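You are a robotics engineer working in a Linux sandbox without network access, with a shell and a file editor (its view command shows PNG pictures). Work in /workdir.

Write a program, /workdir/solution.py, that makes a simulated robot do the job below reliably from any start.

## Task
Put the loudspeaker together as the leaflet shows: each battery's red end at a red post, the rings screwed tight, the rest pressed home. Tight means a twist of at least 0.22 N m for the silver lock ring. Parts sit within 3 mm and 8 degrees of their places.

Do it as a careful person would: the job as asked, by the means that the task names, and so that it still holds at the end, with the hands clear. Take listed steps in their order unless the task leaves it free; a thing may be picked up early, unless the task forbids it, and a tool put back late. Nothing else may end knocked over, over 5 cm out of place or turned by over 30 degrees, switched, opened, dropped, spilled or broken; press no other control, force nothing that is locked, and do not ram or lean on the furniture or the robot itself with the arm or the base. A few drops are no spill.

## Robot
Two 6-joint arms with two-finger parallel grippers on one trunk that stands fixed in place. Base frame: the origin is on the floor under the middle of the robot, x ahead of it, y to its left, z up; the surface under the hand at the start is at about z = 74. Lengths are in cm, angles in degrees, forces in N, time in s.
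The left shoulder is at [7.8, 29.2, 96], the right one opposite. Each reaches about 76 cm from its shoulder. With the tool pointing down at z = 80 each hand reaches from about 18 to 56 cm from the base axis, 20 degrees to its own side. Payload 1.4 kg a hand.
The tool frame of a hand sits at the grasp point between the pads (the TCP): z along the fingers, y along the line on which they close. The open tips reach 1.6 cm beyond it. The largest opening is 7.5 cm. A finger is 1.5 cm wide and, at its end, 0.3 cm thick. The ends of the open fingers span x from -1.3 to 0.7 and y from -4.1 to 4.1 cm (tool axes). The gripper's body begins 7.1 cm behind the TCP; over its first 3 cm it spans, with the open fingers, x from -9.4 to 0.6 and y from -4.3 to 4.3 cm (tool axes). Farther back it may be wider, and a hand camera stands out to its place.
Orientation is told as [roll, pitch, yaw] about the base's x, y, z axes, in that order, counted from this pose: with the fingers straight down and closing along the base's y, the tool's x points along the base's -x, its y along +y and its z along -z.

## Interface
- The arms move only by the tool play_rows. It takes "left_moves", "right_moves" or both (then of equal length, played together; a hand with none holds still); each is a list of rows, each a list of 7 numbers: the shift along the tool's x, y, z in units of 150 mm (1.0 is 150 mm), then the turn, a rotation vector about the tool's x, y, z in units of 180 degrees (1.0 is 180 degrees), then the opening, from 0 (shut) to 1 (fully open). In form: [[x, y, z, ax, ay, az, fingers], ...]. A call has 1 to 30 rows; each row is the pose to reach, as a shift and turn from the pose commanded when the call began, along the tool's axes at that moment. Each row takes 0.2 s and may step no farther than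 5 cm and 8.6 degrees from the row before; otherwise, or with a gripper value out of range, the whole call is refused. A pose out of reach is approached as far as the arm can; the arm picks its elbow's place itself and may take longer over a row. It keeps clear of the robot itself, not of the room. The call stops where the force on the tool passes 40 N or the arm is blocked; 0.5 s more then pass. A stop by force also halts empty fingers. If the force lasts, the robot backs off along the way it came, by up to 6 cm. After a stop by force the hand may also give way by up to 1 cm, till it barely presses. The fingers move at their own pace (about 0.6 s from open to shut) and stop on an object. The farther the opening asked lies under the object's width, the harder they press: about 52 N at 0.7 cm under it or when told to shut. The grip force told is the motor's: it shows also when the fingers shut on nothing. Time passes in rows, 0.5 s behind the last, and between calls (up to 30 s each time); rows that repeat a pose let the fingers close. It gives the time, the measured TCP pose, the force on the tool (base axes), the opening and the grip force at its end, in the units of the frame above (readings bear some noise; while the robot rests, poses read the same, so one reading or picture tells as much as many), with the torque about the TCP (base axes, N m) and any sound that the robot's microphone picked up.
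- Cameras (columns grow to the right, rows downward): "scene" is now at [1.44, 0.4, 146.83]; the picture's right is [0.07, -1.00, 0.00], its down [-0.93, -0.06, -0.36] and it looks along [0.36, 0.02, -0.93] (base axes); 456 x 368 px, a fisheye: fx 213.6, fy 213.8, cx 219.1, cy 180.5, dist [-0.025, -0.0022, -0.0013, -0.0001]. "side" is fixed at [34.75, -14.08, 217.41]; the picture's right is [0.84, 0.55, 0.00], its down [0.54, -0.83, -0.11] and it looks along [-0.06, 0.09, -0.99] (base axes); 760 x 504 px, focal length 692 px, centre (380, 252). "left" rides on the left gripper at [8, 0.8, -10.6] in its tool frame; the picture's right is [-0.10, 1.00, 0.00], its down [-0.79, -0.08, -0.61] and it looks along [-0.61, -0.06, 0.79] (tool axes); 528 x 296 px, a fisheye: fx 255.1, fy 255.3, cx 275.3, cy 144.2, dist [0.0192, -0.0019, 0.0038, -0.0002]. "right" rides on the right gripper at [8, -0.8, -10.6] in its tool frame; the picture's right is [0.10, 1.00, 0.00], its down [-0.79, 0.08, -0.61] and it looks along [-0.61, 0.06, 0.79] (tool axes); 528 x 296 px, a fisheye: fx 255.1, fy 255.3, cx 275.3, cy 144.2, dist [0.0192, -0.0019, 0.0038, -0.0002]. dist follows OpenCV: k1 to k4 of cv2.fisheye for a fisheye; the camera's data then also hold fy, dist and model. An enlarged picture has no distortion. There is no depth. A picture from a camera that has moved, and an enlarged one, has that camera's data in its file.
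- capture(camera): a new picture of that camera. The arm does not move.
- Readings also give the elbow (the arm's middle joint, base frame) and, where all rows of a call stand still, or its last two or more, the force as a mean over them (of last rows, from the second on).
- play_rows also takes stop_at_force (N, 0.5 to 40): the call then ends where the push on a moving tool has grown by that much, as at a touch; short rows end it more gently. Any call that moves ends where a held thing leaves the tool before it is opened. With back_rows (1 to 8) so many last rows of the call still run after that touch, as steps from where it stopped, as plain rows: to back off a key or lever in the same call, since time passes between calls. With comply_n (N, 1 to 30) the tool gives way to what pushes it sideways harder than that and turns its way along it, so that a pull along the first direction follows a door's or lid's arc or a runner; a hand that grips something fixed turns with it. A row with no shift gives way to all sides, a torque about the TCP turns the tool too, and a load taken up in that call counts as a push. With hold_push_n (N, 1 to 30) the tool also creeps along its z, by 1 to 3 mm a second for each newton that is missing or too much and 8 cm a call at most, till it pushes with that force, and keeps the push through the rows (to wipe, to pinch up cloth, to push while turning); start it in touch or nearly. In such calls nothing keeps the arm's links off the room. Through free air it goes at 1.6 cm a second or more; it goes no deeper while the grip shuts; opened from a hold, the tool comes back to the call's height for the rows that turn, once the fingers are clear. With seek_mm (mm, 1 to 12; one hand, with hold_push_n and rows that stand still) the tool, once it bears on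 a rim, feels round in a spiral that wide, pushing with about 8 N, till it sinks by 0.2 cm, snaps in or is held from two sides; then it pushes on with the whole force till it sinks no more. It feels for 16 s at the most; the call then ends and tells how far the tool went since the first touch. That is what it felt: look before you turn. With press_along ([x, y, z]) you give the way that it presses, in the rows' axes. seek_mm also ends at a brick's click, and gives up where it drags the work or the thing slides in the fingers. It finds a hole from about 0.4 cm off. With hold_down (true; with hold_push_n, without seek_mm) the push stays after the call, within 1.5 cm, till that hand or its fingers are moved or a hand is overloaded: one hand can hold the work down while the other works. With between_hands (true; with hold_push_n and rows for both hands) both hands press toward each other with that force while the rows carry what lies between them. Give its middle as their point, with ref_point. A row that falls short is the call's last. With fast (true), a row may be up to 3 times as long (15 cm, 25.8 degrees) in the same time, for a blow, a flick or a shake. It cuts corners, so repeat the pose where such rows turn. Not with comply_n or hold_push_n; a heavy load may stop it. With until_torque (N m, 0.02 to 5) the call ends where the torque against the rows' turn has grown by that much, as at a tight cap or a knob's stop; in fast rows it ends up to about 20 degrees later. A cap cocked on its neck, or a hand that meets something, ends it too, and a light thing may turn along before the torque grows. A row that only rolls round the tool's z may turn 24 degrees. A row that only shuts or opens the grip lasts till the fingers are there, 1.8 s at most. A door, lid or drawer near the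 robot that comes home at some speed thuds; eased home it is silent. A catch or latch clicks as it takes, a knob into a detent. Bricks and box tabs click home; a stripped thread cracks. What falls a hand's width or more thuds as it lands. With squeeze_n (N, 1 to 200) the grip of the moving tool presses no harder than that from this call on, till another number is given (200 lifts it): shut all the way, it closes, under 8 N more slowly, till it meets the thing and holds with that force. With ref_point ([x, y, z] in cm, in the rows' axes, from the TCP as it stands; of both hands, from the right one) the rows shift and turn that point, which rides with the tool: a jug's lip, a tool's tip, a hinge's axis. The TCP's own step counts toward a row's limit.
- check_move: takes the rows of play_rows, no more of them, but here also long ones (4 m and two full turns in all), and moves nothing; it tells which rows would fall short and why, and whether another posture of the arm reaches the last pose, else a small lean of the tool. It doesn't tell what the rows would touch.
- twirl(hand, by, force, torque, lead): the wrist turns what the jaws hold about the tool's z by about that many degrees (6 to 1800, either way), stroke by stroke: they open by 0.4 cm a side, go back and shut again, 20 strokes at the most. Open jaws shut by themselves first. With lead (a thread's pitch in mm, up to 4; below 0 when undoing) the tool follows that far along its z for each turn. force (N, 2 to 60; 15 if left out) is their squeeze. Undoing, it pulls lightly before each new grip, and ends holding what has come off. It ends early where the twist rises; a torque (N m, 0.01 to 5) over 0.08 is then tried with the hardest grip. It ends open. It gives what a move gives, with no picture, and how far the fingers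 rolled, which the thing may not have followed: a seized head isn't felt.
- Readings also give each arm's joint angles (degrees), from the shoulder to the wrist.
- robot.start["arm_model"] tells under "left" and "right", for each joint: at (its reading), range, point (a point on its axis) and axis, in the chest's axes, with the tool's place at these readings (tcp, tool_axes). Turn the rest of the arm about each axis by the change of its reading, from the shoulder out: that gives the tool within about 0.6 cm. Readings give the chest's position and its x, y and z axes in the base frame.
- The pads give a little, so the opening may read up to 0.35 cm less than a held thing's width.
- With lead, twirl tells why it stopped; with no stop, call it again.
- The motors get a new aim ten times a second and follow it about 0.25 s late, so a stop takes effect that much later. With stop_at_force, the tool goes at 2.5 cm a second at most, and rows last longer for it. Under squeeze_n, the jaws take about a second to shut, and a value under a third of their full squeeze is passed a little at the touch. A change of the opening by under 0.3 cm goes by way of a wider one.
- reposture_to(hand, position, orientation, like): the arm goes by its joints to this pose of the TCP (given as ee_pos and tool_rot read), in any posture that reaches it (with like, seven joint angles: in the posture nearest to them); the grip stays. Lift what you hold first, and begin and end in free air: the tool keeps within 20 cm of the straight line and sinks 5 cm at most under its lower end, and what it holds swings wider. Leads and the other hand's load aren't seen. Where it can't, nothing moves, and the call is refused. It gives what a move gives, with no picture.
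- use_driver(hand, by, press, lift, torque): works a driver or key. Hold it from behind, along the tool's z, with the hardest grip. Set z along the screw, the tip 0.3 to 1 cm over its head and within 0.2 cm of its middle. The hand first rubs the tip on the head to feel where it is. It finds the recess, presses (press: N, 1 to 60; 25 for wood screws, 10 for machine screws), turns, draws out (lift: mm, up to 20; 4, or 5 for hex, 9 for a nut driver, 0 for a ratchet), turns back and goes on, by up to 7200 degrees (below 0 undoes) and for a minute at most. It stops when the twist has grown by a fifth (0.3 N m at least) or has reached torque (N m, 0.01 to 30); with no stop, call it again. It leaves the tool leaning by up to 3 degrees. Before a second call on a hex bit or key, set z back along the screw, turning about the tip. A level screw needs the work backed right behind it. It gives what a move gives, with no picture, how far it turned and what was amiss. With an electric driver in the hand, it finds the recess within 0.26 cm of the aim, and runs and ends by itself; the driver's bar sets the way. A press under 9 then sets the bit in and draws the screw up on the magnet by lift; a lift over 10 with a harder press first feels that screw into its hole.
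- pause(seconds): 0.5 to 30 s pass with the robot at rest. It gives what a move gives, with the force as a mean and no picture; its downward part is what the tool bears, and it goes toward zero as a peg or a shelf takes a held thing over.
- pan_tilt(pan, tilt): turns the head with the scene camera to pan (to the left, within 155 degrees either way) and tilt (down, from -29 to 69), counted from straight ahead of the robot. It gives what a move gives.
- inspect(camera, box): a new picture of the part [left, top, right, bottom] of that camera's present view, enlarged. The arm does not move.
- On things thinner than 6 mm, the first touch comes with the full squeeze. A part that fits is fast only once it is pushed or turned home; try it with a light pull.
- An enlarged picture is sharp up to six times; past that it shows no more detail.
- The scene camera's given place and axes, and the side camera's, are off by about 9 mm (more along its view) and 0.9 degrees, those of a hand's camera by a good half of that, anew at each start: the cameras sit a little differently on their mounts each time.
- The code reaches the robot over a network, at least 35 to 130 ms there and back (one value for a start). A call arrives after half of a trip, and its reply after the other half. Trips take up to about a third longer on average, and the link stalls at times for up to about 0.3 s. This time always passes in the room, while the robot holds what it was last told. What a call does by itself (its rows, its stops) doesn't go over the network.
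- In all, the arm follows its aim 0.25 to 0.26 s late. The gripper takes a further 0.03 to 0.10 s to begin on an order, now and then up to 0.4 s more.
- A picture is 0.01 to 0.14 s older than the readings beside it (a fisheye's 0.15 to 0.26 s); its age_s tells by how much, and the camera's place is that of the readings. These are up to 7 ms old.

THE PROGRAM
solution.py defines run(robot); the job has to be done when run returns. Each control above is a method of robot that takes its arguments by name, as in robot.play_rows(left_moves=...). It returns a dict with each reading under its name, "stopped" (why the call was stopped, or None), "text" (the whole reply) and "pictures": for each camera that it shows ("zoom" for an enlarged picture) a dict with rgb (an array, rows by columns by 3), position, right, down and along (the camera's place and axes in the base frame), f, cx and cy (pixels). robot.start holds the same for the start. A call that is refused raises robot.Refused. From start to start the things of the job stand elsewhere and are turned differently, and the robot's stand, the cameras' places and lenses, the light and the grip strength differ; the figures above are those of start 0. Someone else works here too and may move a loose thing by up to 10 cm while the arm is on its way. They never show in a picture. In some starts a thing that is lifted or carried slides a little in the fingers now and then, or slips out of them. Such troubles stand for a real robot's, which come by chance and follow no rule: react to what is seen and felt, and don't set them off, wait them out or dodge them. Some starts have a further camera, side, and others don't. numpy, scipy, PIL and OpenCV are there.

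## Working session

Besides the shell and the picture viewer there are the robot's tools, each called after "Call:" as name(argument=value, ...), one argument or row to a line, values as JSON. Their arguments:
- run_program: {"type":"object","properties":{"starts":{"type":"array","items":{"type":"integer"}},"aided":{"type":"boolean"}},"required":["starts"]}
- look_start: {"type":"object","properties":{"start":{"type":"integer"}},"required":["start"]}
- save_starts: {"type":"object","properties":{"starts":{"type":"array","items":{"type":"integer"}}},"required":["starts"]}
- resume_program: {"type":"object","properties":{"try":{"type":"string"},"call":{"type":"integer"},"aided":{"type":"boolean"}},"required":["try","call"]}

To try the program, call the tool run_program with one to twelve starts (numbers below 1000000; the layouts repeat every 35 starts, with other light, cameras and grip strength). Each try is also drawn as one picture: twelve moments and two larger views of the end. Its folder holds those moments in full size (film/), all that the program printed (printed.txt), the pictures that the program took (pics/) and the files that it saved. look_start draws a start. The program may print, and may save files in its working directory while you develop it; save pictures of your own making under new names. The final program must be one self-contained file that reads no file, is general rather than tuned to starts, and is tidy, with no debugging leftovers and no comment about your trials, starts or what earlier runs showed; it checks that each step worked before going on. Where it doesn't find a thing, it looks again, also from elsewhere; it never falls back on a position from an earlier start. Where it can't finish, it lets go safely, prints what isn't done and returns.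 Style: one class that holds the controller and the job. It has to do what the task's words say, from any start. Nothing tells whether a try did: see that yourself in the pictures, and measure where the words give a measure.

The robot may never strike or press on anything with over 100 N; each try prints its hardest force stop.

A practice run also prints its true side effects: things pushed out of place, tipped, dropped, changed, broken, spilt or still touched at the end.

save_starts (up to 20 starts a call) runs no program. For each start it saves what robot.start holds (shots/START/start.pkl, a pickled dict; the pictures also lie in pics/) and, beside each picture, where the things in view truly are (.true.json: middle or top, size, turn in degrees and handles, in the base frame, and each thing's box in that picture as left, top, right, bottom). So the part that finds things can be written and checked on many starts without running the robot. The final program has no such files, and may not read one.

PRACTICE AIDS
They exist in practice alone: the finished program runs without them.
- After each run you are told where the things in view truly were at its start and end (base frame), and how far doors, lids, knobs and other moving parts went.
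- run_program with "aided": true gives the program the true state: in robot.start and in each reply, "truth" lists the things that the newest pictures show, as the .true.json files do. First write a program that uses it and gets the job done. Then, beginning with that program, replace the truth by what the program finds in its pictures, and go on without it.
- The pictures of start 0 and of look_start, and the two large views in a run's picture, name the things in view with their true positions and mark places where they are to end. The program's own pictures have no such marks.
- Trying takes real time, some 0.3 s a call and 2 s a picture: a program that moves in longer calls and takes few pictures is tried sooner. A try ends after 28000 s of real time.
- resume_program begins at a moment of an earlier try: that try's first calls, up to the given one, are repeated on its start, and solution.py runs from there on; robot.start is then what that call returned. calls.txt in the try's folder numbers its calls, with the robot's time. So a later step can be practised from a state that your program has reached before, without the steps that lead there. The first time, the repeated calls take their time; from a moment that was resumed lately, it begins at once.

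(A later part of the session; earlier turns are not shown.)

```bash
cd /workdir; cat src/30_parts.py src/35_planning.py
```

```text
# ---------------------------------------------------------------- the kit

TABLE, MAT, TABLE_EDGE, LEAFLET = 74.0, 75.1, -28.5, 20.5
BAY, COLLAR, DECK = 6.62, 7.1, 3.6
PINS = [(2.47, 9.97), (2.47, -9.97)]
PEGS = [(1.71, 1.8), (0.61, -1.8)]
SHAFT, PORT, TWEETER_HOLES = (-1.4, 0), (1.4, 0), [(0, 2.75), (0, -2.75)]
# Boxes on both sides of the jig's middle line: range ahead, range aside, height over the mat.
FIXTURES = [((-21.45, 7.5), (0, 29.9), 0.0), ((-19.1, -18.6), (6.4, 10.6), 0.45), ((-17.0, -16.5), (6.4, 10.6), 0.45),
            ((-19.3, -16.3), (0, 1.8), 0.8), ((-1.3, 24), (31.9, 70), 5.6), ((1, 22), (35, 70), 9.0)]


def case_solids():
    solids = [block(DARK, (5.97, 24.52), 0, 0.38, corner=0.5), block(DARK, (5.97, 21), 0.38, 2.38, corner=0.5),
              block(AIR, (5.44, 20.47), 0.38, 2.38, corner=0.24)]
    for side, pin, peg in zip((1, -1), PINS, PEGS):
        bay = (0, side * BAY)
        solids += [block(DARK, (3.53, 0.33), 0.38, 2.84, (0, side * 11.4)),
                   block(DARK, (2.52, 7.08), 0.38, 1.02, bay), block(AIR, (2.02, 6.58), 0.38, 1.02, bay),
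                   block(DARK, (4.02, 0.54), 0.38, 0.78, (0, side * 1.8)), rod(LIGHT, 0.24, 0.78, 1.5, peg, 0.1),
                   rod(DARK, 0.5, 0.38, 2.38, pin), rod(DARK, 0.195, 2.38, 3.02, pin, 0.1)]
        for end in (1, -1):
            solids += [block(METAL, (1.2, 0.22), 1.02, 1.89, (0, side * BAY + end * 3.4)),
                       block(LIGHT, (0.586, 2.775), 0, 0.325, (end * 3.353, side * 11.458)),
                       block(LIGHT, (2.2, 0.586), 0, 0.325, (end * 1.96, side * 12.553))]
    return solids


def baffle_solids():
    solids = [lathe(TEAL, [(0.48, 0), (0.55, 0.07), (0.55, 1.13), (0.48, 1.2)], core=(2.45, 9.95))]
    for at in (0, COLLAR), (0, -COLLAR):
        solids += [rod(TEAL, 2.366, 1.2, 2.0, at, 0.07), lathe(AIR, [(2.12, 0), (2.12, 1.93), (2.19, 2.001)], at)]
    for radius, places in (0.8, TWEETER_HOLES + [PORT]), (0.324, [SHAFT]), (0.23, PINS):
        solids += [lathe(AIR, [(radius, 0), (radius, 1.13), (radius + 0.07, 1.201)], at) for at in places]
    return solids


def board_solids():
    return [block(BLUE, (4.4, 5.0), 0, 0.16, corner=0.285), *(rod(AIR, 0.25, 0, 0.16, at) for at in PEGS),
            block(METAL, (1.38, 1.38), 0.16, 1.39, SHAFT), rod(METAL, 0.293, 1.39, 4.0, SHAFT, 0.08),
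            rod(METAL, 0.32, 0.16, 0.91, (-0.5, 1.8)), rod(METAL, 0.32, 0.16, 0.91, (-1.4, 1.8)),
            block(DARK, (0.98, 0.98), 0.16, 0.23, (0.5, 0))]


SOLIDS = {
    'case': case_solids(),
    'battery': [lathe(PURPLE, [(0.815, 0.02), (0.905, 0.11), (0.905, 4.85)]), rod(RED, 0.905, 4.85, 6.38, bevel=0.09),
                paint(rod(METAL, 0.8, 0, 0.1)), paint(rod(METAL, 0.8, 6.3, 6.4)), rod(METAL, 0.353, 6.3, 6.49)],
    'board': board_solids(),
    'baffle': baffle_solids(),
    'woofer': [lathe(METAL, [(1.19, 0), (1.27, 0.08), (1.27, 0.8)]),
               lathe(DARK, [(1.34, 0.8), (2.22, 1.7), (2.22, 1.92), (2.37, 1.921), (2.37, 2.53), (2.3, 2.6)]),
               rod(AIR, 1.99, 2.41, 2.6), lathe(AIR, [(0.555, 2.1), (1.605, 2.41)]), paint(rod(YELLOW, 1.605, 2.0, 2.42)),
               paint(rod(DARK, 0.555, 2.0, 2.42))],
    'ring': [rod(METAL, 2.8, 0, 1.9, bevel=0.07),
             lathe(AIR, [(2.53, 0), (2.53, 1.3), (2.14, 1.301), (2.14, 1.54), (2.41, 1.541), (2.41, 1.9)])],
    'grille': [lathe(DARK, [(2.285, 0), (2.365, 0.08), (2.365, 0.9), (2.265, 1.0)])],
    'tweeter': [lathe(DARK, [(0.695, 0), (0.795, 0.1), (0.795, 1.0)]), rod(ORANGE, 1.143, 1.0, 1.9, bevel=0.08),
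                paint(rod(METAL, 1.2, 1.8, 1.9)), rod(DARK, 0.739, 1.8, 1.9)],
    'tube': [lathe(LIGHT, [(0.72, 0), (0.8, 0.08), (0.8, 1.42), (1.0, 1.421), (1.0, 2.2)]),
             lathe(AIR, [(0.59, 0), (0.59, 2.04), (0.75, 2.201)]), paint(rod(DARK, 0.68, 0.1, 2.0))],
    'knob': [rod(YELLOW, 0.88, 0, 1.5, bevel=0.1), rod(AIR, 0.32, 0, 1.1)],
    'bumper': [block(ORANGE, (5.8, 1.6), 0, 3.2, corner=0.42), block(AIR, (3.8, 0.54), 0, 2.6)],
}


@lru_cache(None)
def shape_of(kind):
    return build_shape(SOLIDS[kind], 0.2 if kind in ('case', 'baffle') else 0.1)


def middle_of(thing):
    return apply(thing.pose, shape_of(thing.kind).middle)


def hold(width, centre, reach, closing=Y, bearings=(0,), cost=0.0):
    """Two opposite patches that the pads can pinch; `reach` is their half size, across and along."""
    frames = [shift(centre) @ turn(Z, bearing) @ swing(Y, closing) for bearing in bearings]
    return Record(width=width, frames=frames, reach=reach, cost=cost)


def part(marks, seats, entry, snug, holds, spins=36, rests=(0, 180), let_go=0.0, push=10.0, presses=(), twist=2.0,
         mouth=None):
    """What the job needs to know of a kind of part.

    `marks` are its telling colours, `rests` the tilts at which it can lie and `spins` its symmetry.
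    Heights over the seat: at `entry` it first meets the kit, at `mouth` (if that is lower) its own
    hole or blade, under `snug` it is well in, and from `let_go` it may be released and pushed home at
    its `presses`.  It is set in with up to `push` newtons, lined up within `twist` degrees.
    """
    return Record(marks=marks, seats=seats, entry=entry, snug=snug, holds=holds, rests=rests, let_go=let_go, push=push,
                  presses=presses, twist=twist, mouth=mouth or entry,
                  spins=np.array([turn(Z, 360 * k / spins) for k in range(spins)]))


def press(point, opening=0.0, closing=None):
    """A place where the two fingertips push a part home, and the line they must then lie on, if any."""
    return Record(point=np.array(point, float), opening=opening, closing=closing)


ALL_ROUND, BOTH_WAYS = range(0, 360, 15), (0, 180)
PARTS = {
    'battery': part([PURPLE, RED], [shift(0, y, 1.3) @ turn(X, 90) @ shift(0, 0, -3.25) for y in (BAY, -BAY)], 1.4, 0.8,
                    [hold(1.8, (0, 0, 3.25), (0, 1.2)), hold(6.5, (0, 0, 3.25), (0.5, 0.5), Z, BOTH_WAYS, 3)],
                    rests=(90,), let_go=0.8, push=5, presses=[press((0, 0.83, 3.25), 0.7, X)], twist=1.5),
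    'board': part([BLUE], [shift(0, 0, 0.8)], 0.75, 0.25, [hold(0.59, (*SHAFT, 2.8), (0, 1.1), bearings=ALL_ROUND)],
                  spins=1, rests=(0,), push=4, twist=1.0),
    'baffle': part([TEAL], [shift(0, 0, 2.4)], 2.4, 0.35,
                   [hold(4.73, (0, y, 1.6), (0, 0.33), bearings=ALL_ROUND) for y in (COLLAR, -COLLAR)],
                   spins=1, rests=(0,), push=5, presses=[press((0.8, y, 1.2)) for y in (4.1, -4.1)], twist=0.4),
    'woofer': part([DARK, YELLOW], [shift(0, y, 2.5) for y in (COLLAR, -COLLAR)], 1.0, 0.35,
                   [hold(4.7, (0, 0, 2.26), (0, 0.28)), hold(2.5, (0, 0, 0.42), (0, 0.35), cost=2)],
                   rests=(0, 59, 180), let_go=0.25, push=4),
    'ring': part([], [shift(0, y, 3.8) for y in (COLLAR, -COLLAR)], 1.3, 0.65, [hold(5.6, (0, 0, 0.95), (0, 0.85))],
                 rests=(0, 90, 180), push=4),
    'grille': part([DARK], [shift(0, y, 5.33) for y in (COLLAR, -COLLAR)], 0.4, 0.42, [hold(4.7, (0, 0, 0.5), (0, 0.4))],
                   rests=(0, 90), push=6, presses=[press((0, 0, 1.0), 2.0)]),
    'tweeter': part([ORANGE, DARK], [shift(*at, DECK - 1.0) for at in TWEETER_HOLES], 1.0, 0.55,
                    [hold(2.3, (0, 0, 1.42), (0, 0.4)), hold(1.6, (0, 0, 0.52), (0, 0.42), cost=2),
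                     hold(1.9, (0, 0, 0.95), (0.5, 0.5), Z, BOTH_WAYS, 2)],
                    rests=(0, 70, 180), let_go=0.5, presses=[press((0, 0, 1.9), 1.5)]),
    'tube': part([], [shift(*PORT, DECK - 1.42)], 1.42, 0.85,
                 [hold(2.0, (0, 0, 1.8), (0, 0.38)), hold(2.2, (0, 0, 1.1), (0.55, 0.55), Z, BOTH_WAYS, 2)],
                 rests=(0, 81, 180), let_go=0.8, presses=[press((0, 0, 2.2), 1.45)]),
    'knob': part([YELLOW], [shift(*SHAFT, 3.72)], 1.05, 0.55,
                 [hold(1.76, (0, 0, 0.72), (0, 0.65)), hold(1.5, (0, 0, 0.75), (0.5, 0.5), Z, BOTH_WAYS, 2)],
                 rests=(0, 90, 180), let_go=0.5, presses=[press((0, 0, 1.5), 0.3)]),
    'bumper': part([ORANGE], [shift(0, y, 0.4) for y in (11.42, -11.42)], 3.2, 1.55,
                   [hold(1.6, (0, 0, 1.6), (2.4, 1.5)), hold(5.8, (0, 0, 1.6), (0.4, 1.5), X, cost=0.5),
                    hold(3.2, (0, 0, 1.6), (2.4, 0.7), Z, BOTH_WAYS, 1)],
                   spins=2, rests=(0, 90, 180), let_go=1.5, presses=[press((0, 0, 3.2))], twist=1.0, mouth=2.44),
}


# ---------------------------------------------------------------- heights and clearance

CELL = 0.125
MAP_CORNER, MAP_SIZE = np.array([0.0, -70.0]), (760, 1120)
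MARGINS = (0.04, 0.15, 0.3, 0.6, 1.2, 2.4)
CROWDING = (np.inf, 3.0, 1.0, 0.4, 0.15, 0.0)
PLATFORM_FRONT, PLATFORM_TOP = 16.9, 85.4


def cells_of(points):
    cell = ((points[..., :2] - MAP_CORNER) / CELL).astype(np.int32)
    return cell[..., 0].clip(0, MAP_SIZE[0] - 1), cell[..., 1].clip(0, MAP_SIZE[1] - 1)


def widened(heights, radius):
    size = 2 * int(round(radius / CELL)) + 1
    return cv2.dilate(heights, cv2.getStructuringElement(cv2.MORPH_ELLIPSE, (size, size)))


def relief(ground, things):
    """Height maps of the ground with the things on it, one for each margin of safety."""
    sure, loose = ground.copy(), np.zeros_like(ground)
    for thing in things:
        points = apply(thing.pose, shape_of(thing.kind).skin)
        np.maximum.at(sure if thing.seated else loose, cells_of(points), points[:, 2])
    heights = np.maximum(sure, widened(loose, 0.25))
    return np.array([widened(heights, margin) + np.float32(margin) for margin in MARGINS])


def gaps(heights, tools, points):
    """The least height of points, carried by each of a stack of tool poses, over a height map."""
    spots = np.einsum('nij,pj->npi', tools[:, :3, :3].astype(np.float32), points.astype(np.float32), optimize=True)
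    spots += tools[:, None, :3, 3].astype(np.float32)
    return (spots[..., 2] - heights[cells_of(spots)]).min(1)


def crowding_cost(arm, maps, tools, narrow, wide):
    """How close the hand comes to anything at each pose; infinite where it would touch."""
    cost = np.zeros(len(tools))
    for points, spare in zip(hand_points(arm, narrow, wide), (0, 2)):
        near = np.flatnonzero(np.isfinite(cost))
        for level in range(4 - spare // 2, -1, -1):
            near = near[gaps(maps[level + spare], tools[near], points) < 0] if len(near) else near
            cost[near] += CROWDING[level]
    return cost


def body_clearance(hand, tools):
    """How far a hand keeps from the robot's platform and from its own shoulder."""
    x, y, z = np.moveaxis(tools[..., :3, :3] @ HAND_CORNERS.T + tools[..., :3, 3:], -2, 0)
    platform = np.maximum(x - PLATFORM_FRONT + (y / 30) ** 2, z - PLATFORM_TOP)
    return np.minimum(np.minimum(platform, x - 5), np.hypot(x - 6, y - 30 * SIDES[hand]) - 5.8).min(-1)


def posture_cost(arm, tools):
    """How awkward each of a stack of tool poses is for an arm; infinite where it is out of reach."""
    true = solve_joints(arm.name, shift(-arm.errors[BASE]) @ tools)
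    read = true - joint_errors(arm, true)
    room = np.minimum(read - JOINT_LOW, JOINT_HIGH - read)
    room[:, 2] = np.minimum(room[:, 2], true[:, 2] - JOINT_LOW[2])
    cost = np.sum((1 - room / [12, 12, 35, 12, 12, 25]).clip(0) ** 2 * [2, 2, 4, 2, 2, 2], -1)
    lean = np.degrees(np.arcsin(-tools[:, 2, 0].clip(-1, 1)))
    cost += ((lean - 12) / 22) ** 2 + (tools[:, 2, 1] / 0.3) ** 2 + ((12 - room[:, 2]) / 4).clip(0) ** 2
    cost[(room.min(-1) < 2) | (tools[:, 2, 2] > -0.45)] = np.inf
    near = np.flatnonzero(np.isfinite(cost) & (tools[:, 0, 3] < 42))
    clearance = np.minimum(body_clearance(arm.name, forward(arm.name, read[near])),
                           body_clearance(arm.name, tools[near]) + 2)
    cost[near] += np.where(clearance < 1.9, np.inf, np.interp(clearance, (1.9, 3.2, 5), (7, 1.5, 0)))
    return cost


def way_out(tools):
    """The direction in which the jaws leave a thing: as nearly upward as their faces allow."""
    closing = tools[..., :3, 1]
    return unit(Z - closing * closing[..., 2:])


def blindness_cost(arm, maps, tools, above):
    """How deep the line from the camera, in the poses above, to the grasp runs through things or the platform."""
    eyes, aims = (above @ arm.mount)[:, :3, 3], tools[:, :3, 3] + tools[:, :3, 2]
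    lines = aims + np.linspace(0.08, 0.95, 15)[:, None, None] * (eyes - aims)
    in_platform = np.minimum(PLATFORM_FRONT + 0.5 - lines[..., 0], PLATFORM_TOP - lines[..., 2])
    return 2.5 * np.maximum(maps[0][cells_of(lines)] - lines[..., 2], in_platform).max(0).clip(0, 2)


def mishap_cost(arm, tools):
    """What counts against poses like those in which the arm has met a setback in this step."""
    cost = np.zeros(len(tools))
    for pose in arm.mishaps:
        unlikeness = 3 - np.sum(tools[:, :3, :3] * pose[:3, :3], (1, 2))
        cost += 4 * np.exp(-unlikeness / 0.19) * (np.linalg.norm(tools[:, :3, 3] - pose[:3, 3], axis=1) < 7)
    return cost


def stance_cost(arm, maps, tools, width, spare, fine=False):
    """The cost of working at each tool pose with the jaws `spare` wider than a thing.

    Fine work also shuns a straight elbow, with which small moves go astray.
    """
    above = tools.copy()
    above[:, :3, 3] += 2.5 * way_out(tools)
    cost = np.maximum(posture_cost(arm, tools), posture_cost(arm, above))
    able = np.flatnonzero(np.isfinite(cost))
    cost[able] += crowding_cost(arm, maps, tools[able], width, min(width + spare, 7.5))
    able = np.flatnonzero(np.isfinite(cost))
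    cost[able] += blindness_cost(arm, maps, tools[able], above[able]) + mishap_cost(arm, tools[able])
    if fine:
        elbows = solve_joints(arm.name, shift(-arm.errors[BASE]) @ tools[able])[:, 2]
        cost[able] += ((-42 - elbows) / 9).clip(0) ** 2
    return cost


def end_on_cost(arm, kind, grasps):
    """What counts against grasps in which the camera looks along a small part's axis and so cannot see it tilt."""
    sights = unit(shape_of(kind).middle - (grasps.tools @ arm.mount)[:, :3, 3])
    return 4 * (1 - np.degrees(np.arccos(np.abs(sights[:, 2]))) / 32).clip(0) * (shape_of(kind).radius < 3.7)


# ---------------------------------------------------------------- grasps

FINGERTIP = np.array([0.45, 0, 1.6])
ATTITUDES = np.array([tool_attitude(yaw, tilt, roll) for yaw in range(-120, 121, 10)
                      for tilt in range(0, 61, 5) for roll in (0, -8, 8, -16, 16, -24, 24)])


@lru_cache(None)
def grasps_of(kind):
    """Ways to hold a part: tool poses in its frame, with their widths and costs."""
    specks = shape_of(kind).specks
    tools, widths, costs = [], [], []
    for pinch in PARTS[kind].holds:
        across, along = pinch.reach
        patch = np.array([(x, 0, z) for x in np.linspace(-across, across, 15 if across else 1)
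                          for z in np.linspace(-along, along, 15)])
        for swung in range(-180, 180, 6 if len(pinch.frames) < 3 else 9):
            attitude = turn(Y, swung) @ TOOL_DOWN
            for tool, cost in pinches(attitude, patch, pinch.reach):
                for frame in pinch.frames:
                    local = apply(inverse(frame @ tool), specks)
                    beside = np.abs(local[:, 1]) - pinch.width / 2
                    if not np.any((beside > 0.08) & (beside < 2) & (depth_in_finger(local) > -0.15)):
                        tools.append(frame @ tool)
                        widths.append(pinch.width)
                        costs.append(1.5 * (cost + pinch.cost))
    return Record(tools=np.array(tools), widths=np.array(widths), costs=np.array(costs), rough=False)


def pinches(attitude, patch, reach):
    """Places of the tool, at one attitude, at which the pads cover enough of a patch."""
    found = {}
    for down in (Z, -Z, X, -X):
        ahead = -down @ attitude[:3, 2]
        if ahead < 0.55:
            continue
        aside = np.cross(Y, down)
        tip = attitude[:3, :3] @ [0.05 - 0.45 * down @ attitude[:3, 0], 0, 1.6]
        half, broad = np.abs(down)[[0, 2]] @ reach, np.abs(aside)[[0, 2]] @ reach
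        for offset in (0,) if broad < 1 else (0, broad - 0.6, 0.6 - broad):
            for depth in (0.3, 0.45, 0.6, 0.8, 1.1, 1.5):
                tool = shift(down * (half - depth) + aside * offset - tip) @ attitude
                local = apply(inverse(tool), patch)
                inside = depth_in_finger(local) * (local[:, 0] > -1.0)
                if inside.max() > 0.15 and depth < 2 * half + 0.85:
                    span = length(np.ptp(local[inside > 0.05], axis=0))
                    cost = 0.12 / inside.max() ** 2 * 0.5 + 0.5 / (span + 0.1) + 0.2 * abs(offset)
                    found[depth, offset, tuple(down)] = tool, cost
    return found.values()


def facing_axes(kind, closings):
    """For directions in a part's frame, the nearest ones along which jaws lie flat on it."""
    sideways = closings * [1, 1, 0]
    if len(PARTS[kind].spins) < 3:
        sideways *= np.abs(sideways) == np.abs(sideways).max(-1, keepdims=True)
    endwise = np.abs(closings[..., 2:]) > np.linalg.norm(sideways, axis=-1, keepdims=True)
    return unit(np.where(endwise, closings * Z, sideways))


def rough_grasps(arm, thing):
    """Grasps with the jaws askew to a part, for one that lies where no square grasp reaches."""
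    shape = shape_of(thing.kind)
    size, top = shape.high - shape.low, apply(thing.pose, shape.points)[:, 2].max()
    lengthwise = np.eye(3)[size.argmax()] * (size.max() - np.median(size)) / 2
    aims = apply(thing.pose, shape.middle + np.outer((0, -1, 1), lengthwise))
    aims = np.vstack([aims, np.maximum(aims, [-np.inf, -np.inf, top - 0.55])])
    tools = np.vstack([shift(aim) @ ATTITUDES @ shift(-0.1, 0, -1.3) for aim in aims])
    costs = np.repeat([6, 7, 7, 7.5, 8.5, 8.5], len(ATTITUDES))
    postures, tools = posture_cost(arm, tools), inverse(thing.pose) @ tools
    closings = tools[:, :3, 1]
    skew = np.degrees(np.arccos(np.sum(closings * facing_axes(thing.kind, closings), 1).clip(0, 1)))
    costs = costs + (skew / 16) ** 2
    best = np.argsort(postures + costs)[:min(600, np.isfinite(postures).sum())]
    tools, costs = tools[best], costs[best]
    local = np.einsum('nji,npj->npi', tools[:, :3, :3], shape.specks - tools[:, None, :3, 3])
    sides = np.where(depth_in_finger(local) > -0.25, local[..., 1], np.nan)
    low, high = np.fmin.reduce(sides, 1), np.fmax.reduce(sides, 1)
    tools[:, :3, 3] += tools[:, :3, 1] * (low + high)[:, None] / 2
    fits = high - low < 6.2
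    return Record(tools=tools[fits], widths=np.ceil(5 * (high - low)[fits]) / 5, costs=costs[fits], rough=True)


def squared(kind, grip):
    """The pose of a part in the hand once the jaws have turned it square to them."""
    face = grip[:3, :3] @ facing_axes(kind, grip[1, :3])
    grip = shift(Z) @ swing(face, Y) @ shift(-Z) @ grip
    return shift(0, -apply(grip, shape_of(kind).middle)[1], 0) @ grip


# ---------------------------------------------------------------- seating

HANDY_SPOTS = [(33, 0), (44, 0), (34, 20), (34, -20), (46, 20), (46, -20)]
DETOUR = 12.0
PATIENCE = 4500.0
NUDGES = [(0, 0), (0, 0), (0.13, 0), (-0.13, 0), (0, 0.1), (0, -0.1)]
SCREW_STEP, THREAD, TIGHT = 8, 730, 0.34


def open_way(grasps, costs):
    """A way that leaves it for later where the part is laid down."""
    return Record(grasps=grasps, costs=costs, poses=[None] * len(costs), final=np.zeros(len(costs), bool))


def wiggles(force):
    """Rows of sideways force and of twist that work a caught part into its seat."""
    steps = np.arange(16)
    sways = np.c_[np.cos(steps * np.pi / 4), np.sin(steps * np.pi / 4), 0.08 * np.sin(steps * np.pi / 4)]
    return [*(force * sways * np.minimum((steps + 2) / 8, 1)[:, None]), (0, 0, 0), (0, 0, 0)]


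def deviation(kind, pose, seat):
    """How far a part is beside its seat and over it, and by how many degrees it is turned."""
    middle = shape_of(kind).middle
    off = apply(pose, middle) - apply(seat, middle)
    spins = PARTS[kind].spins
    degrees = angle(pose[:3, 2], seat[:3, 2]) if len(spins) > 2 else min(apart(pose, spun)[1] for spun in seat @ spins)
    return length(off[:2]), off[2], degrees


def nearly_seated(kind, pose, seat):
    aside, high, degrees = deviation(kind, pose, seat)
    return aside < 0.6 and high < max(PARTS[kind].entry, 0.5) and degrees < 15
```

```bash
cd /workdir; cat src/50_controller.py
```

```text
# ---------------------------------------------------------------- the controller and the job

ROW_UNITS = np.repeat([15, np.pi], 3)


class Setback(Exception):
    """A step did not work out; the job looks again and tries anew."""


class Stopped(Setback):
    """The robot ended a move before its end."""


def read_pose(reply, hand):
    pose = shift(reply[hand + '_ee_pos'])
    pose[:3, :3] = Rotation.from_euler('xyz', reply[hand + '_tool_rot'], degrees=True).as_matrix()
    return pose @ TOOL_DOWN


def new_arm(hand, start):
    pose, lens = read_pose(start, hand), start['pictures'][hand]
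    return Record(name=hand, lens=lens, mount=inverse(pose) @ view_of(lens).pose, gains=np.ones(3, np.float32),
                  command=pose, unchecked=np.inf, joints=read_joints(start, hand), told=start[hand + '_joint angles'],
                  way=np.ones(6, int), extra_lead=np.zeros((2, 6)),
                  errors=np.zeros(len(ERROR_SPREAD)), doubt=np.diag(ERROR_SPREAD ** 2),
                  opening=7.5, width=7.5, held=None, parked=False, mishaps=[])


def lead_of(arm, joints, way):
    """How far the command has to be ahead of joints that move in these directions."""
    return way * friction(joints) + arm.extra_lead[(way + 1) // 2, range(6)]


def learn_lead(arm, goal, moved):
    """Corrects the leads of the joints that moved by what they fell short of a goal."""
    arm.extra_lead[(arm.way + 1) // 2, range(6)] += moved * LEARNING * (goal - arm.joints).clip(-0.6, 0.6)
    arm.extra_lead = arm.extra_lead.clip(-1, 1)


def idle_aim(arm):
    """The command under which no joint strains against its friction."""
    return arm.joints + arm.extra_lead.mean(0)


def new_thing(kind, pose, spread=None):
    """A thing on the bench: loose with the covariance of its pose, or else seated.  `grip` is its pose in a hand."""
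    return Record(kind=kind, pose=pose, spread=spread, seated=spread is None, grip=None, width=0.0)


class Assembler:
    def __init__(self, robot):
        self.robot = robot
        self.arms = [new_arm(hand, robot.start) for hand in SIDES]
        self.ground = np.full(MAP_SIZE, MAT, np.float32)
        self.maps = relief(self.ground, [])
        self.head = self.case = None
        self.things, self.steps, self.doubted, self.twists = [], [], [], []
        self.handled, self.fastened, self.clock = set(), False, 0.0

    # ------------------------------------------------------------ moving

    def note(self, reply):
        """Takes in the readings of a reply.  A snap tells that the part at hand is fast, a pop that it is loose again."""
        for arm in self.arms:
            joints = read_joints(reply, arm.name)
            travel, arm.joints = np.abs(joints - arm.joints).sum(), joints
            keep = np.ones(len(ERROR_SPREAD))
            keep[REMAINDER] = np.exp(-(travel / 50) ** 2 - 0.02 * min(travel, 1))
            arm.errors *= keep
            arm.doubt = arm.doubt * np.outer(keep, keep) + np.diag((1 - keep ** 2) * ERROR_SPREAD ** 2)
            arm.width, arm.told = reply[arm.name + '_width'], reply[arm.name + '_joint angles']
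            if reply['stopped']:
                arm.command, arm.unchecked = read_pose(reply, arm.name), np.inf
        heard, self.clock = str(reply.get('heard') or ''), reply['t']
        if 'snap' in heard or 'pop' in heard:
            self.fastened = heard.rfind('snap') > heard.rfind('pop')
        return reply

    def send(self, arm, commands, openings=None, **options):
        """Plays commanded poses, dividing long steps.  Tells whether they all ran."""
        steps, last = [], arm.command
        for pose, opening in zip(commands, openings or [arm.opening] * len(commands)):
            distance, degrees = apart(last, pose)
            count = int(max(distance / 4.8, degrees / 8.2)) + 1
            steps += [(between(last, pose, (k + 1) / count), opening) for k in range(count)]
            last = pose
        while steps:
            rows = []
            while steps and len(rows) < 30:
                row = untwist(inverse(arm.command) @ steps[0][0]) / ROW_UNITS
                if rows and (length(row[3:]) > 0.9 or length(row[3:] - rows[-1][3:6]) > 8.5 / 180):
                    break
                last, arm.opening = steps.pop(0)
                rows.append([*row.tolist(), min(max(float(arm.opening) / 7.5, 0.0), 1.0)])
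            try:
                reply = self.robot.play_rows(**{arm.name + '_moves': rows}, **options)
            except self.robot.Refused:
                return False
            arm.command, arm.unchecked = last, arm.unchecked + 1
            self.note(reply)
            if reply['stopped'] or 'out of reach' in reply['text']:
                arm.command, arm.unchecked = read_pose(reply, arm.name), np.inf
                return False
        return True

    def aim(self, arm, aims, openings=None, **options):
        """Commands joint angles, one set a row."""
        if not self.send(arm, forward(arm.name, np.clip(aims, *JOINT_STOPS)), openings, **options):
            raise Stopped('the arm was stopped')

    def drive(self, arm, path, rest=2, free=True, openings=None):
        """Takes the joints through readings, leading each by its friction, which it learns in free air."""
        aim, at, run = idle_aim(arm), arm.joints, np.zeros(6)
        aims = []
        for goal in path:
            moving = np.abs(goal - at) > 0.03
            way = np.where(moving, np.sign(goal - at), arm.way).astype(int)
            run = run * (way == arm.way) + moving * np.abs(goal - at)
            arm.way, at = way, np.where(moving, goal, at)
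            aim = np.where(moving, at + lead_of(arm, at, way), aim)
            aims.append(aim)
        arm.parked = False
        self.aim(arm, aims + aims[-1:] * rest, openings and openings + openings[-1:] * rest)
        if free:
            learn_lead(arm, at, run > 0.8 * RUN_UP)

    def follow(self, arm, path, rest=2, free=True, openings=None):
        """Takes the true tool through poses."""
        self.drive(arm, [read_joints_for(arm, pose) for pose in path], rest, free, openings)

    def line(self, arm, goal, speed):
        """Poses from the tool's present one straight to `goal`, at so many cm a second."""
        start = true_tool(arm)
        distance, degrees = apart(start, goal)
        count = int(max(distance, degrees / 4) / (0.2 * speed)) + 1
        return [between(start, goal, (k + 1) / count) for k in range(count)]

    def stroke(self, arm, step):
        """Turns some joints by small angles.  They back off first, since a joint at rest sticks."""
        moving, goal = step != 0, arm.joints + step
        effects = joint_effects(arm, true_tool(arm)[:3, 3])
        arm.way = np.where(moving & (np.abs(effects[2]) > 0.03), -np.sign(effects[2]), arm.way).astype(int)
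        aim = np.where(moving, goal + lead_of(arm, goal, arm.way), idle_aim(arm))
        back = aim - moving * arm.way * (1.3 * (2 * friction(goal) + RUN_UP) + (step * arm.way).clip(0) / 2)
        self.aim(arm, [back, aim, aim])
        learn_lead(arm, goal, moving)

    def settle(self, arm, goal, across, upward, degrees=1.5, point=(0, 0, 1.5), tries=6):
        """Brings a point of the tool to rest at its place in `goal`, within the given tolerances.

        Sideways the aim is the arc on which the shoulder alone would lower the point.
        """
        if apart(true_tool(arm), goal)[0] > 0.9 or apart(true_tool(arm), goal)[1] > 3.5:
            self.follow(arm, self.line(arm, goal, 3.0))
        for attempt in range(tries + 1):
            tool = true_tool(arm)
            effects = joint_effects(arm, apply(tool, point))
            scale = np.diag(1 / np.r_[across, across, upward, np.radians(np.broadcast_to(degrees, 3))])
            scale[:2, 2] = -effects[:2, 1] / effects[2, 1] / across
            miss, effects = scale @ motion_between(point, tool, goal), scale @ effects
            worst = max(length(miss[:2]), abs(miss[2]), length(miss[3:]))
            if worst < 1 + attempt / 10 or attempt == tries:
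                return attempt
            self.stroke(arm, fewest_joints(effects, miss))

    def lower(self, arm, depth):
        """Lets the tool down by the shoulder alone, so that the other joints keep their aim."""
        step = -np.eye(6)[1] * depth / joint_effects(arm, true_tool(arm)[:3, 3])[2, 1]
        self.drive(arm, [arm.joints + step * share for share in (0.4, 0.7, 1)], rest=1, free=False)

    def bear(self, arm, goal, point, force, depth=0.0, sways=((0, 0, 0),) * 3):
        """Pushes a point of the tool down its line in `goal`: by `depth`, and by winding up the soft joints.

        Each sway is a row with a sideways force and a torque about the vertical added.  A hard push is
        partly unwound at its end, lest the arm count as blocked.
        Gives the height of the point over its place in `goal`.
        """
        height = (apply(true_tool(arm), point) - apply(goal, point))[2]
        pose = shift(0, 0, height - depth) @ goal
        step, effects = read_joints_for(arm, pose) - arm.joints, joint_effects(arm, apply(pose, point))
        back, forth = (lead_of(arm, arm.joints, np.full(6, way)) for way in (-1, 1))
        pushes = np.array([step + wind_up(effects, (x, y, -force), torque) for x, y, torque in sways])
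        pushes += (forth - back) / 2 * np.tanh(2 * pushes / friction(arm.joints))
        share = min(1.0, MOST_WOUND / (np.degrees(length(effects[3:] @ pushes[-1])) + 1e-6))
        if share < 1:
            pushes = np.vstack([pushes, np.outer((1, 1, share, share), pushes[-1])])
        aims = idle_aim(arm) + pushes
        self.aim(arm, [(solve_joints(arm.name, arm.command) + aims[0]) / 2, *aims[1:]])
        return (apply(true_tool(arm), point) - apply(goal, point))[2] + GIVE * force * share

    def ease(self, arm, force=0.0):
        """Takes the push off the tool where it stands, all but `force`."""
        aim = idle_aim(arm) + wind_up(joint_effects(arm, true_tool(arm)[:3, 3]), -force * Z)
        command = forward(arm.name, aim.clip(*JOINT_STOPS))
        self.send(arm, [between(arm.command, command, share) for share in (0.35, 0.7, 1, 1)])

    def raised(self, arm, pose, lift):
        """A pose so much higher, drawn in toward the shoulder as far as the arm needs for that."""
        inward = unit((pose[:3, 3] - [6, 30 * SIDES[arm.name], 0]) * [-1, -1, 0])
        for pull in np.arange(0, 15, 0.5):
            higher = shift(lift * Z + pull * inward) @ pose
            if true_joints_for(arm, higher)[2] - max(arm.errors[2], 0) > JOINT_LOW[2] + 4:
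                break
        return higher

    def travel(self, arm, goal, opening=None):
        """Takes the hand, and what it holds, over everything in the way to a pose.

        The jaws go to a new opening only once the hand has risen clear.
        """
        self.renew_command(arm)
        start, end = true_joints(arm), true_joints_for(arm, goal)
        shares = np.linspace(0, 1, int(np.abs(end - start).max() / 4.5) + 2)
        poses = shift(arm.errors[BASE]) @ forward(arm.name, start + np.outer(shares, end - start))
        points = np.vstack(hand_points(arm, 0.0, round(max(arm.width, opening or 0), 0)))
        if arm.held:
            points = np.vstack([points, apply(arm.held.grip, shape_of(arm.held.kind).specks)])
        needed = poses[:, 2, 3] - gaps(self.maps[-1], poses, points)
        needed = ndimage.maximum_filter1d(needed, 3)
        needed = np.minimum(np.maximum.accumulate(needed), np.maximum.accumulate(needed[::-1])[::-1])
        path = [self.raised(arm, pose, max(0, height - pose[2, 3])) for pose, height in zip(poses, needed)]
        rise = self.line(arm, path[0], 10) + path[:1] if needed[0] > poses[0, 2, 3] + 0.3 else []
        count = int(apart(path[-1], goal)[0] / 1.5) + 1
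        sink = [between(path[-1], goal, k / count) for k in range(count + 1)]
        arm.extra_lead *= np.exp(-np.abs(end - start).sum() / 150)
        onward = path[1:] + sink
        openings = [arm.opening] * len(rise) + [arm.opening if opening is None else opening] * len(onward)
        self.follow(arm, rise + onward, openings=openings)

    def renew_command(self, arm):
        """Sets the commanded pose outright after a stop or many calls, since rows only add to it."""
        if arm.unchecked > 12:
            angles = Rotation.from_matrix((arm.command @ TOOL_DOWN)[:3, :3]).as_euler('xyz', degrees=True)
            try:
                reply = self.robot.reposture_to(hand=arm.name, position=arm.command[:3, 3].tolist(),
                                                orientation=angles.tolist(), like=list(arm.told))
            except self.robot.Refused:
                return
            arm.unchecked = 0
            self.note(reply)

    def set_jaws(self, arm, *openings, **options):
        for _ in range(3):
            if self.send(arm, [arm.command] * (len(openings) + 1), [*openings, openings[-1]], **options):
                return

    def park(self, arm):
        if not arm.parked:
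            side = SIDES[arm.name]
            self.travel(arm, shift(23, 42 * side, 97) @ tool_attitude(30 * side, 0))
            arm.parked = True

    def engage(self, arm):
        """Clears the table of the other arm."""
        for other in self.arms:
            if other is not arm:
                self.park(other)

    def withdraw(self, arm, distance):
        """Takes the hand straight away from what it touched."""
        tool = true_tool(arm)
        goal = self.raised(arm, shift(distance * way_out(tool)) @ tool, 0)
        self.follow(arm, self.line(arm, goal, 4.0), rest=1)

    def remap(self, without=None):
        """Makes the height maps anew.  Round a thing that is left out, the ground counts as no lower than its foot."""
        ground = self.ground.copy()
        if without and without.grip is None and not without.seated:
            row, column = map(int, cells_of(middle_of(without)))
            near = ground[max(row - 40, 0):row + 40, max(column - 40, 0):column + 40]
            np.maximum(near, min(apply(without.pose, shape_of(without.kind).points)[:, 2].min(), MAT), near)
        self.maps = relief(ground, [t for t in self.things if t is not without and t.grip is None])

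    # ------------------------------------------------------------ looking with the hands

    def hand_view(self, arm, point, radius, subject=None):
        """An enlarged picture round a point, in the tool's frame.

        The gripper and the platform are masked, and so is whatever stands before the thing that is its subject.
        """
        local = apply(inverse(true_tool(arm) @ arm.mount), point)
        box = zoom_box(arm.lens, local, np.arctan(radius / length(local)), 88)
        view = seen_from(view_of(self.robot.inspect(camera=arm.name, box=box)['pictures']['zoom']), arm.mount)
        view.image *= arm.gains
        screens = [thing for thing in self.things if subject and thing is not subject and thing.grip is None]
        depth = length(local) - (0.8 * shape_of(subject.kind).radius if subject else 0)
        view.usable -= covered(seen_from(view, true_tool(arm) @ arm.mount), screens, depth)
        mask_convex(view, gripper_pieces(arm.width), 3)
        return view

    def calibrate_mount(self, arm, opening):
        """Finds where the camera sits on the hand from the outline of the fingers."""
        self.set_jaws(arm, opening)
        view = self.hand_view(arm, true_tool(arm)[:3, 3], 4.8)
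        view.usable[:] = 1
        edges = finger_edges(arm.width)
        guesses = [shift(unit(arm.mount[:3, 3]) * d) for d in np.arange(-2, 2.1, 0.5)]
        fits = [fit_pose(view, lambda eye: edges, guess, covariance(0.6, 0.5), 0.2, prior=np.eye(4))
                for guess in search_pose(view, lambda eye: edges, guesses, (0, 0, 0), 4, 1.5, 0.05)[:3]]
        fit = max(fits, key=lambda fit: fit.merit)
        if fit.support > 0.75:
            arm.mount = inverse(fit.pose) @ arm.mount
        return fit.support > 0.75

    def hand_spread(self, arm, point):
        effects = error_effects(arm, point)
        return effects @ arm.doubt @ effects.T + covariance(0.03, 0.1)

    def absorb(self, arm, fit, expected, pivot, spread):
        """Shares what a fit differs from the expected pose between the arm's errors and the thing's pose."""
        point = apply(expected, pivot)
        effects, total = error_effects(arm, point), self.hand_spread(arm, point) + spread
        relative = inverse(true_tool(arm)) @ fit.pose
        gain = arm.doubt @ effects.T
        arm.errors = arm.errors - gain @ np.linalg.solve(total, motion_between(pivot, expected, fit.pose))
        arm.doubt = arm.doubt - gain @ fit.information @ np.linalg.inv(np.eye(6) + total @ fit.information) @ gain.T
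        if not spread.any():
            arm.errors[REMAINDER] += motion_between((0, 0, 0), true_tool(arm), expected @ inverse(relative))
        return true_tool(arm) @ relative

    def fix_on_kit(self, arm, view, point):
        """Corrects the hand's pose by where the picture shows the case and what is seated in it."""
        view = seen_from(view, view.pose)
        if arm.held:
            mask_convex(view, [apply(arm.held.grip, shape_of(arm.held.kind).specks)], 4)
        view.pose = true_tool(arm) @ arm.mount
        eye, into = view.pose[:3, 3], inverse(self.case.pose)
        bodies, screens = ([(shape_of(t.kind), into @ t.pose) for t in self.things
                            if t.grip is None and t.seated == seated] for seated in (True, False))
        edges_at, pivot = edge_source(bodies, screens), apply(into, point)
        spread = self.hand_spread(arm, point)
        doubt = np.sqrt(np.trace(spread[:3, :3]))
        fit = fit_pose(view, edges_at, self.case.pose, spread, min(0.1 + doubt, 0.4), pivot)
        if fit.support < 0.78 or doubt > 0.5:
            guesses = [shift(point + unit(eye - point) * d) @ turn(eye - point, a) @ shift(-point) @ self.case.pose
                       for a in np.array([0, -1, 1, -2, 2]) * min(2 * doubt, 3) for d in np.array([0, -1, 1]) * min(doubt, 1.2)]
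            starts = search_pose(view, edges_at, guesses, pivot, 13, min(1 + 2 * doubt, 5), 0.15)[:3]
            fit = max(fit, best_fit(view, edges_at, [fit.pose, *starts], spread, 0.3, pivot, self.case.pose),
                      key=lambda fit: fit.merit)
        if fit.support < 0.58:
            return False
        self.absorb(arm, fit, self.case.pose, pivot, np.zeros((6, 6)))
        return True

    def locate_hand(self, arm, view, point):
        if not self.fix_on_kit(arm, view, point):
            raise Setback('the case is not recognised')

    def calibrate(self, arm):
        """Learns an arm's errors from a few looks at the case."""
        if not any(self.calibrate_mount(arm, opening) for opening in (4.0, 2.5, 5.5)):
            print(f'The {arm.name} fingers are not recognised; trusting the place given for the camera.')
        middle, side = self.case.pose[:3, 3], SIDES[arm.name]
        for ahead, aside, yaw, tilt in (-6, 3, 10, 35), (-9, 12, -30, 15), (-7, 8, -70, 30):
            self.travel(arm, self.raised(arm, shift(middle + [ahead, aside * side, 12]) @ tool_attitude(yaw * side, tilt), 0))
            view = self.hand_view(arm, middle, 13)
            if self.fix_on_kit(arm, view, middle):
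                arm.gains = arm.gains * balance(seen_from(view, true_tool(arm) @ arm.mount), self.case.pose) ** 0.7
        self.park(arm)

    def fit_in_hand(self, arm, view, search):
        thing, shape = arm.held, shape_of(arm.held.kind)
        edges_at = part_edges(thing.kind, true_tool(arm) @ thing.grip, self.seated(), AIR)
        pivot, spread = apply(inverse(thing.grip), Z), covariance((0.15, 0.08, 0.15), (2, 4, 3))
        fit = fit_pose(view, edges_at, thing.grip, spread, 0.15, pivot)
        if search and fit.support < 0.75:
            guesses = [thing.grip] + [shift(Z) @ turn(axis, degrees) @ shift(-Z) @ thing.grip
                                      for axis, steps in ((Y, (8, 16, 26, 38)), (Z, (8, 16, 26)), (X, (10, 20)))
                                      for step in steps for degrees in (-step, step)]
            starts = search_pose(view, edges_at, guesses, pivot, min(shape.radius, 7), 1.0, 0.06)[:3]
            fit = best_fit(view, edges_at, [fit.pose, *starts], spread * 4, 0.15, pivot, thing.grip, 0.75)
        return fit

    def fix_in_hand(self, arm):
        """Measures how the held part sits in the fingers."""
        thing, shape = arm.held, shape_of(arm.held.kind)
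        if arm.width < thing.width - 0.6:
            raise Setback(f'the {thing.kind} is not in the hand')
        view = self.hand_view(arm, apply(true_tool(arm) @ thing.grip, shape.middle), shape.radius + 0.6, thing)
        fit = self.fit_in_hand(arm, view, True)
        if hardly_seen(thing.kind, fit):
            return
        if fit.support < 0.42:
            raise Setback(f'the {thing.kind} does not sit in the fingers as it should')
        thing.grip = fit.pose

    def fix_on_thing(self, arm, thing, anew=False):
        """Measures where a loose part lies before the hand; `anew` also tries the other ways it might lie."""
        kind, shape, point = thing.kind, shape_of(thing.kind), middle_of(thing)
        doubt = min(np.sqrt(np.trace((self.hand_spread(arm, point) + thing.spread)[:3, :3])), 1.2)
        view = self.hand_view(arm, point, shape.radius + 1 + 2 * doubt, thing)
        view.pose = true_tool(arm) @ arm.mount
        others, sight, heights = self.seated(), unit(point - view.pose[:3, 3]), self.resting_heights()

        def refined(starts, prior, spread):
            total = self.hand_spread(arm, point) + spread
            fit = best_fit(view, part_edges(kind, starts[0], others), starts, total, 0.2, shape.middle, prior, 0.75)
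            fit.merit, fit.prior, fit.spread = fit.merit - oddness(kind, fit.pose), prior, spread
            return judged(view, kind, fit)

        def rival(fit, poses, count, margin, spread=None):
            """The fit, or a clearly better one from other attitudes."""
            for pose in likely_poses(view, kind, poses, 1 + 2 * doubt, others, count):
                prior = grounded(kind, shift(point - apply(pose, shape.middle)) @ pose, heights)
                other = refined([pose], prior, lying_spread(kind, prior, heights, 0.6) if spread is None else spread)
                fit = other if other.merit > fit.merit + margin else fit
            return fit

        def turned(fit):
            return refined([turned_over(kind, fit.pose)], turned_over(kind, fit.prior), fit.spread + covariance(0.1, 3))

        starts = [thing.pose]
        if anew or doubt > 0.3:
            poses = [shift(sight * doubt * step) @ thing.pose for step in (0, -0.6, 0.6, -1.3, 1.3)]
            starts += likely_poses(view, kind, poses, 1 + 2 * doubt, others, 1)
        fit = refined(starts, thing.pose, thing.spread)
        if fit.merit < (0.85 if anew else 0.45):
            centre = apply(fit.pose, shape.middle) if fit.merit > 0.4 else point
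            fit = rival(fit, [shift(centre) @ pose for pose in resting_poses(kind)], 3, 0.03 if anew else 0.1)
            uneven = may_lean(kind, fit.prior, heights)
            if fit.merit < (0.85 if uneven else 0.45):
                poses = leanings(kind, fit.pose, min(18, 60 / shape.radius))
                fit = rival(fit, poses, 2, 0.03 if uneven else 0.12, covariance(0.6, 12))
        if kind == 'bumper':
            fit = turned(fit) if bumper_reversed(view, fit.pose) else fit
        elif anew and len(PARTS[kind].rests) > 2:
            other = turned(fit)
            if evidence(view, kind, other.pose, others) > evidence(view, kind, fit.pose, others) + 0.2 + 0.02 * fit.length:
                fit = other
        if hardly_seen(kind, fit):
            if anew:
                raise Setback(f'the {kind} is hidden from the hand')
            return
        if (fit.merit if anew else fit.support) < 0.42:
            self.doubted.append((kind, point))
            raise Setback(f'the {kind} is not where it was')
        thing.pose = self.absorb(arm, fit, fit.prior, shape.middle, fit.spread)
        thing.spread = np.linalg.inv(np.linalg.inv(fit.spread) + fit.information) + covariance((0.05, 0.05, 0.03), 0.5)
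```

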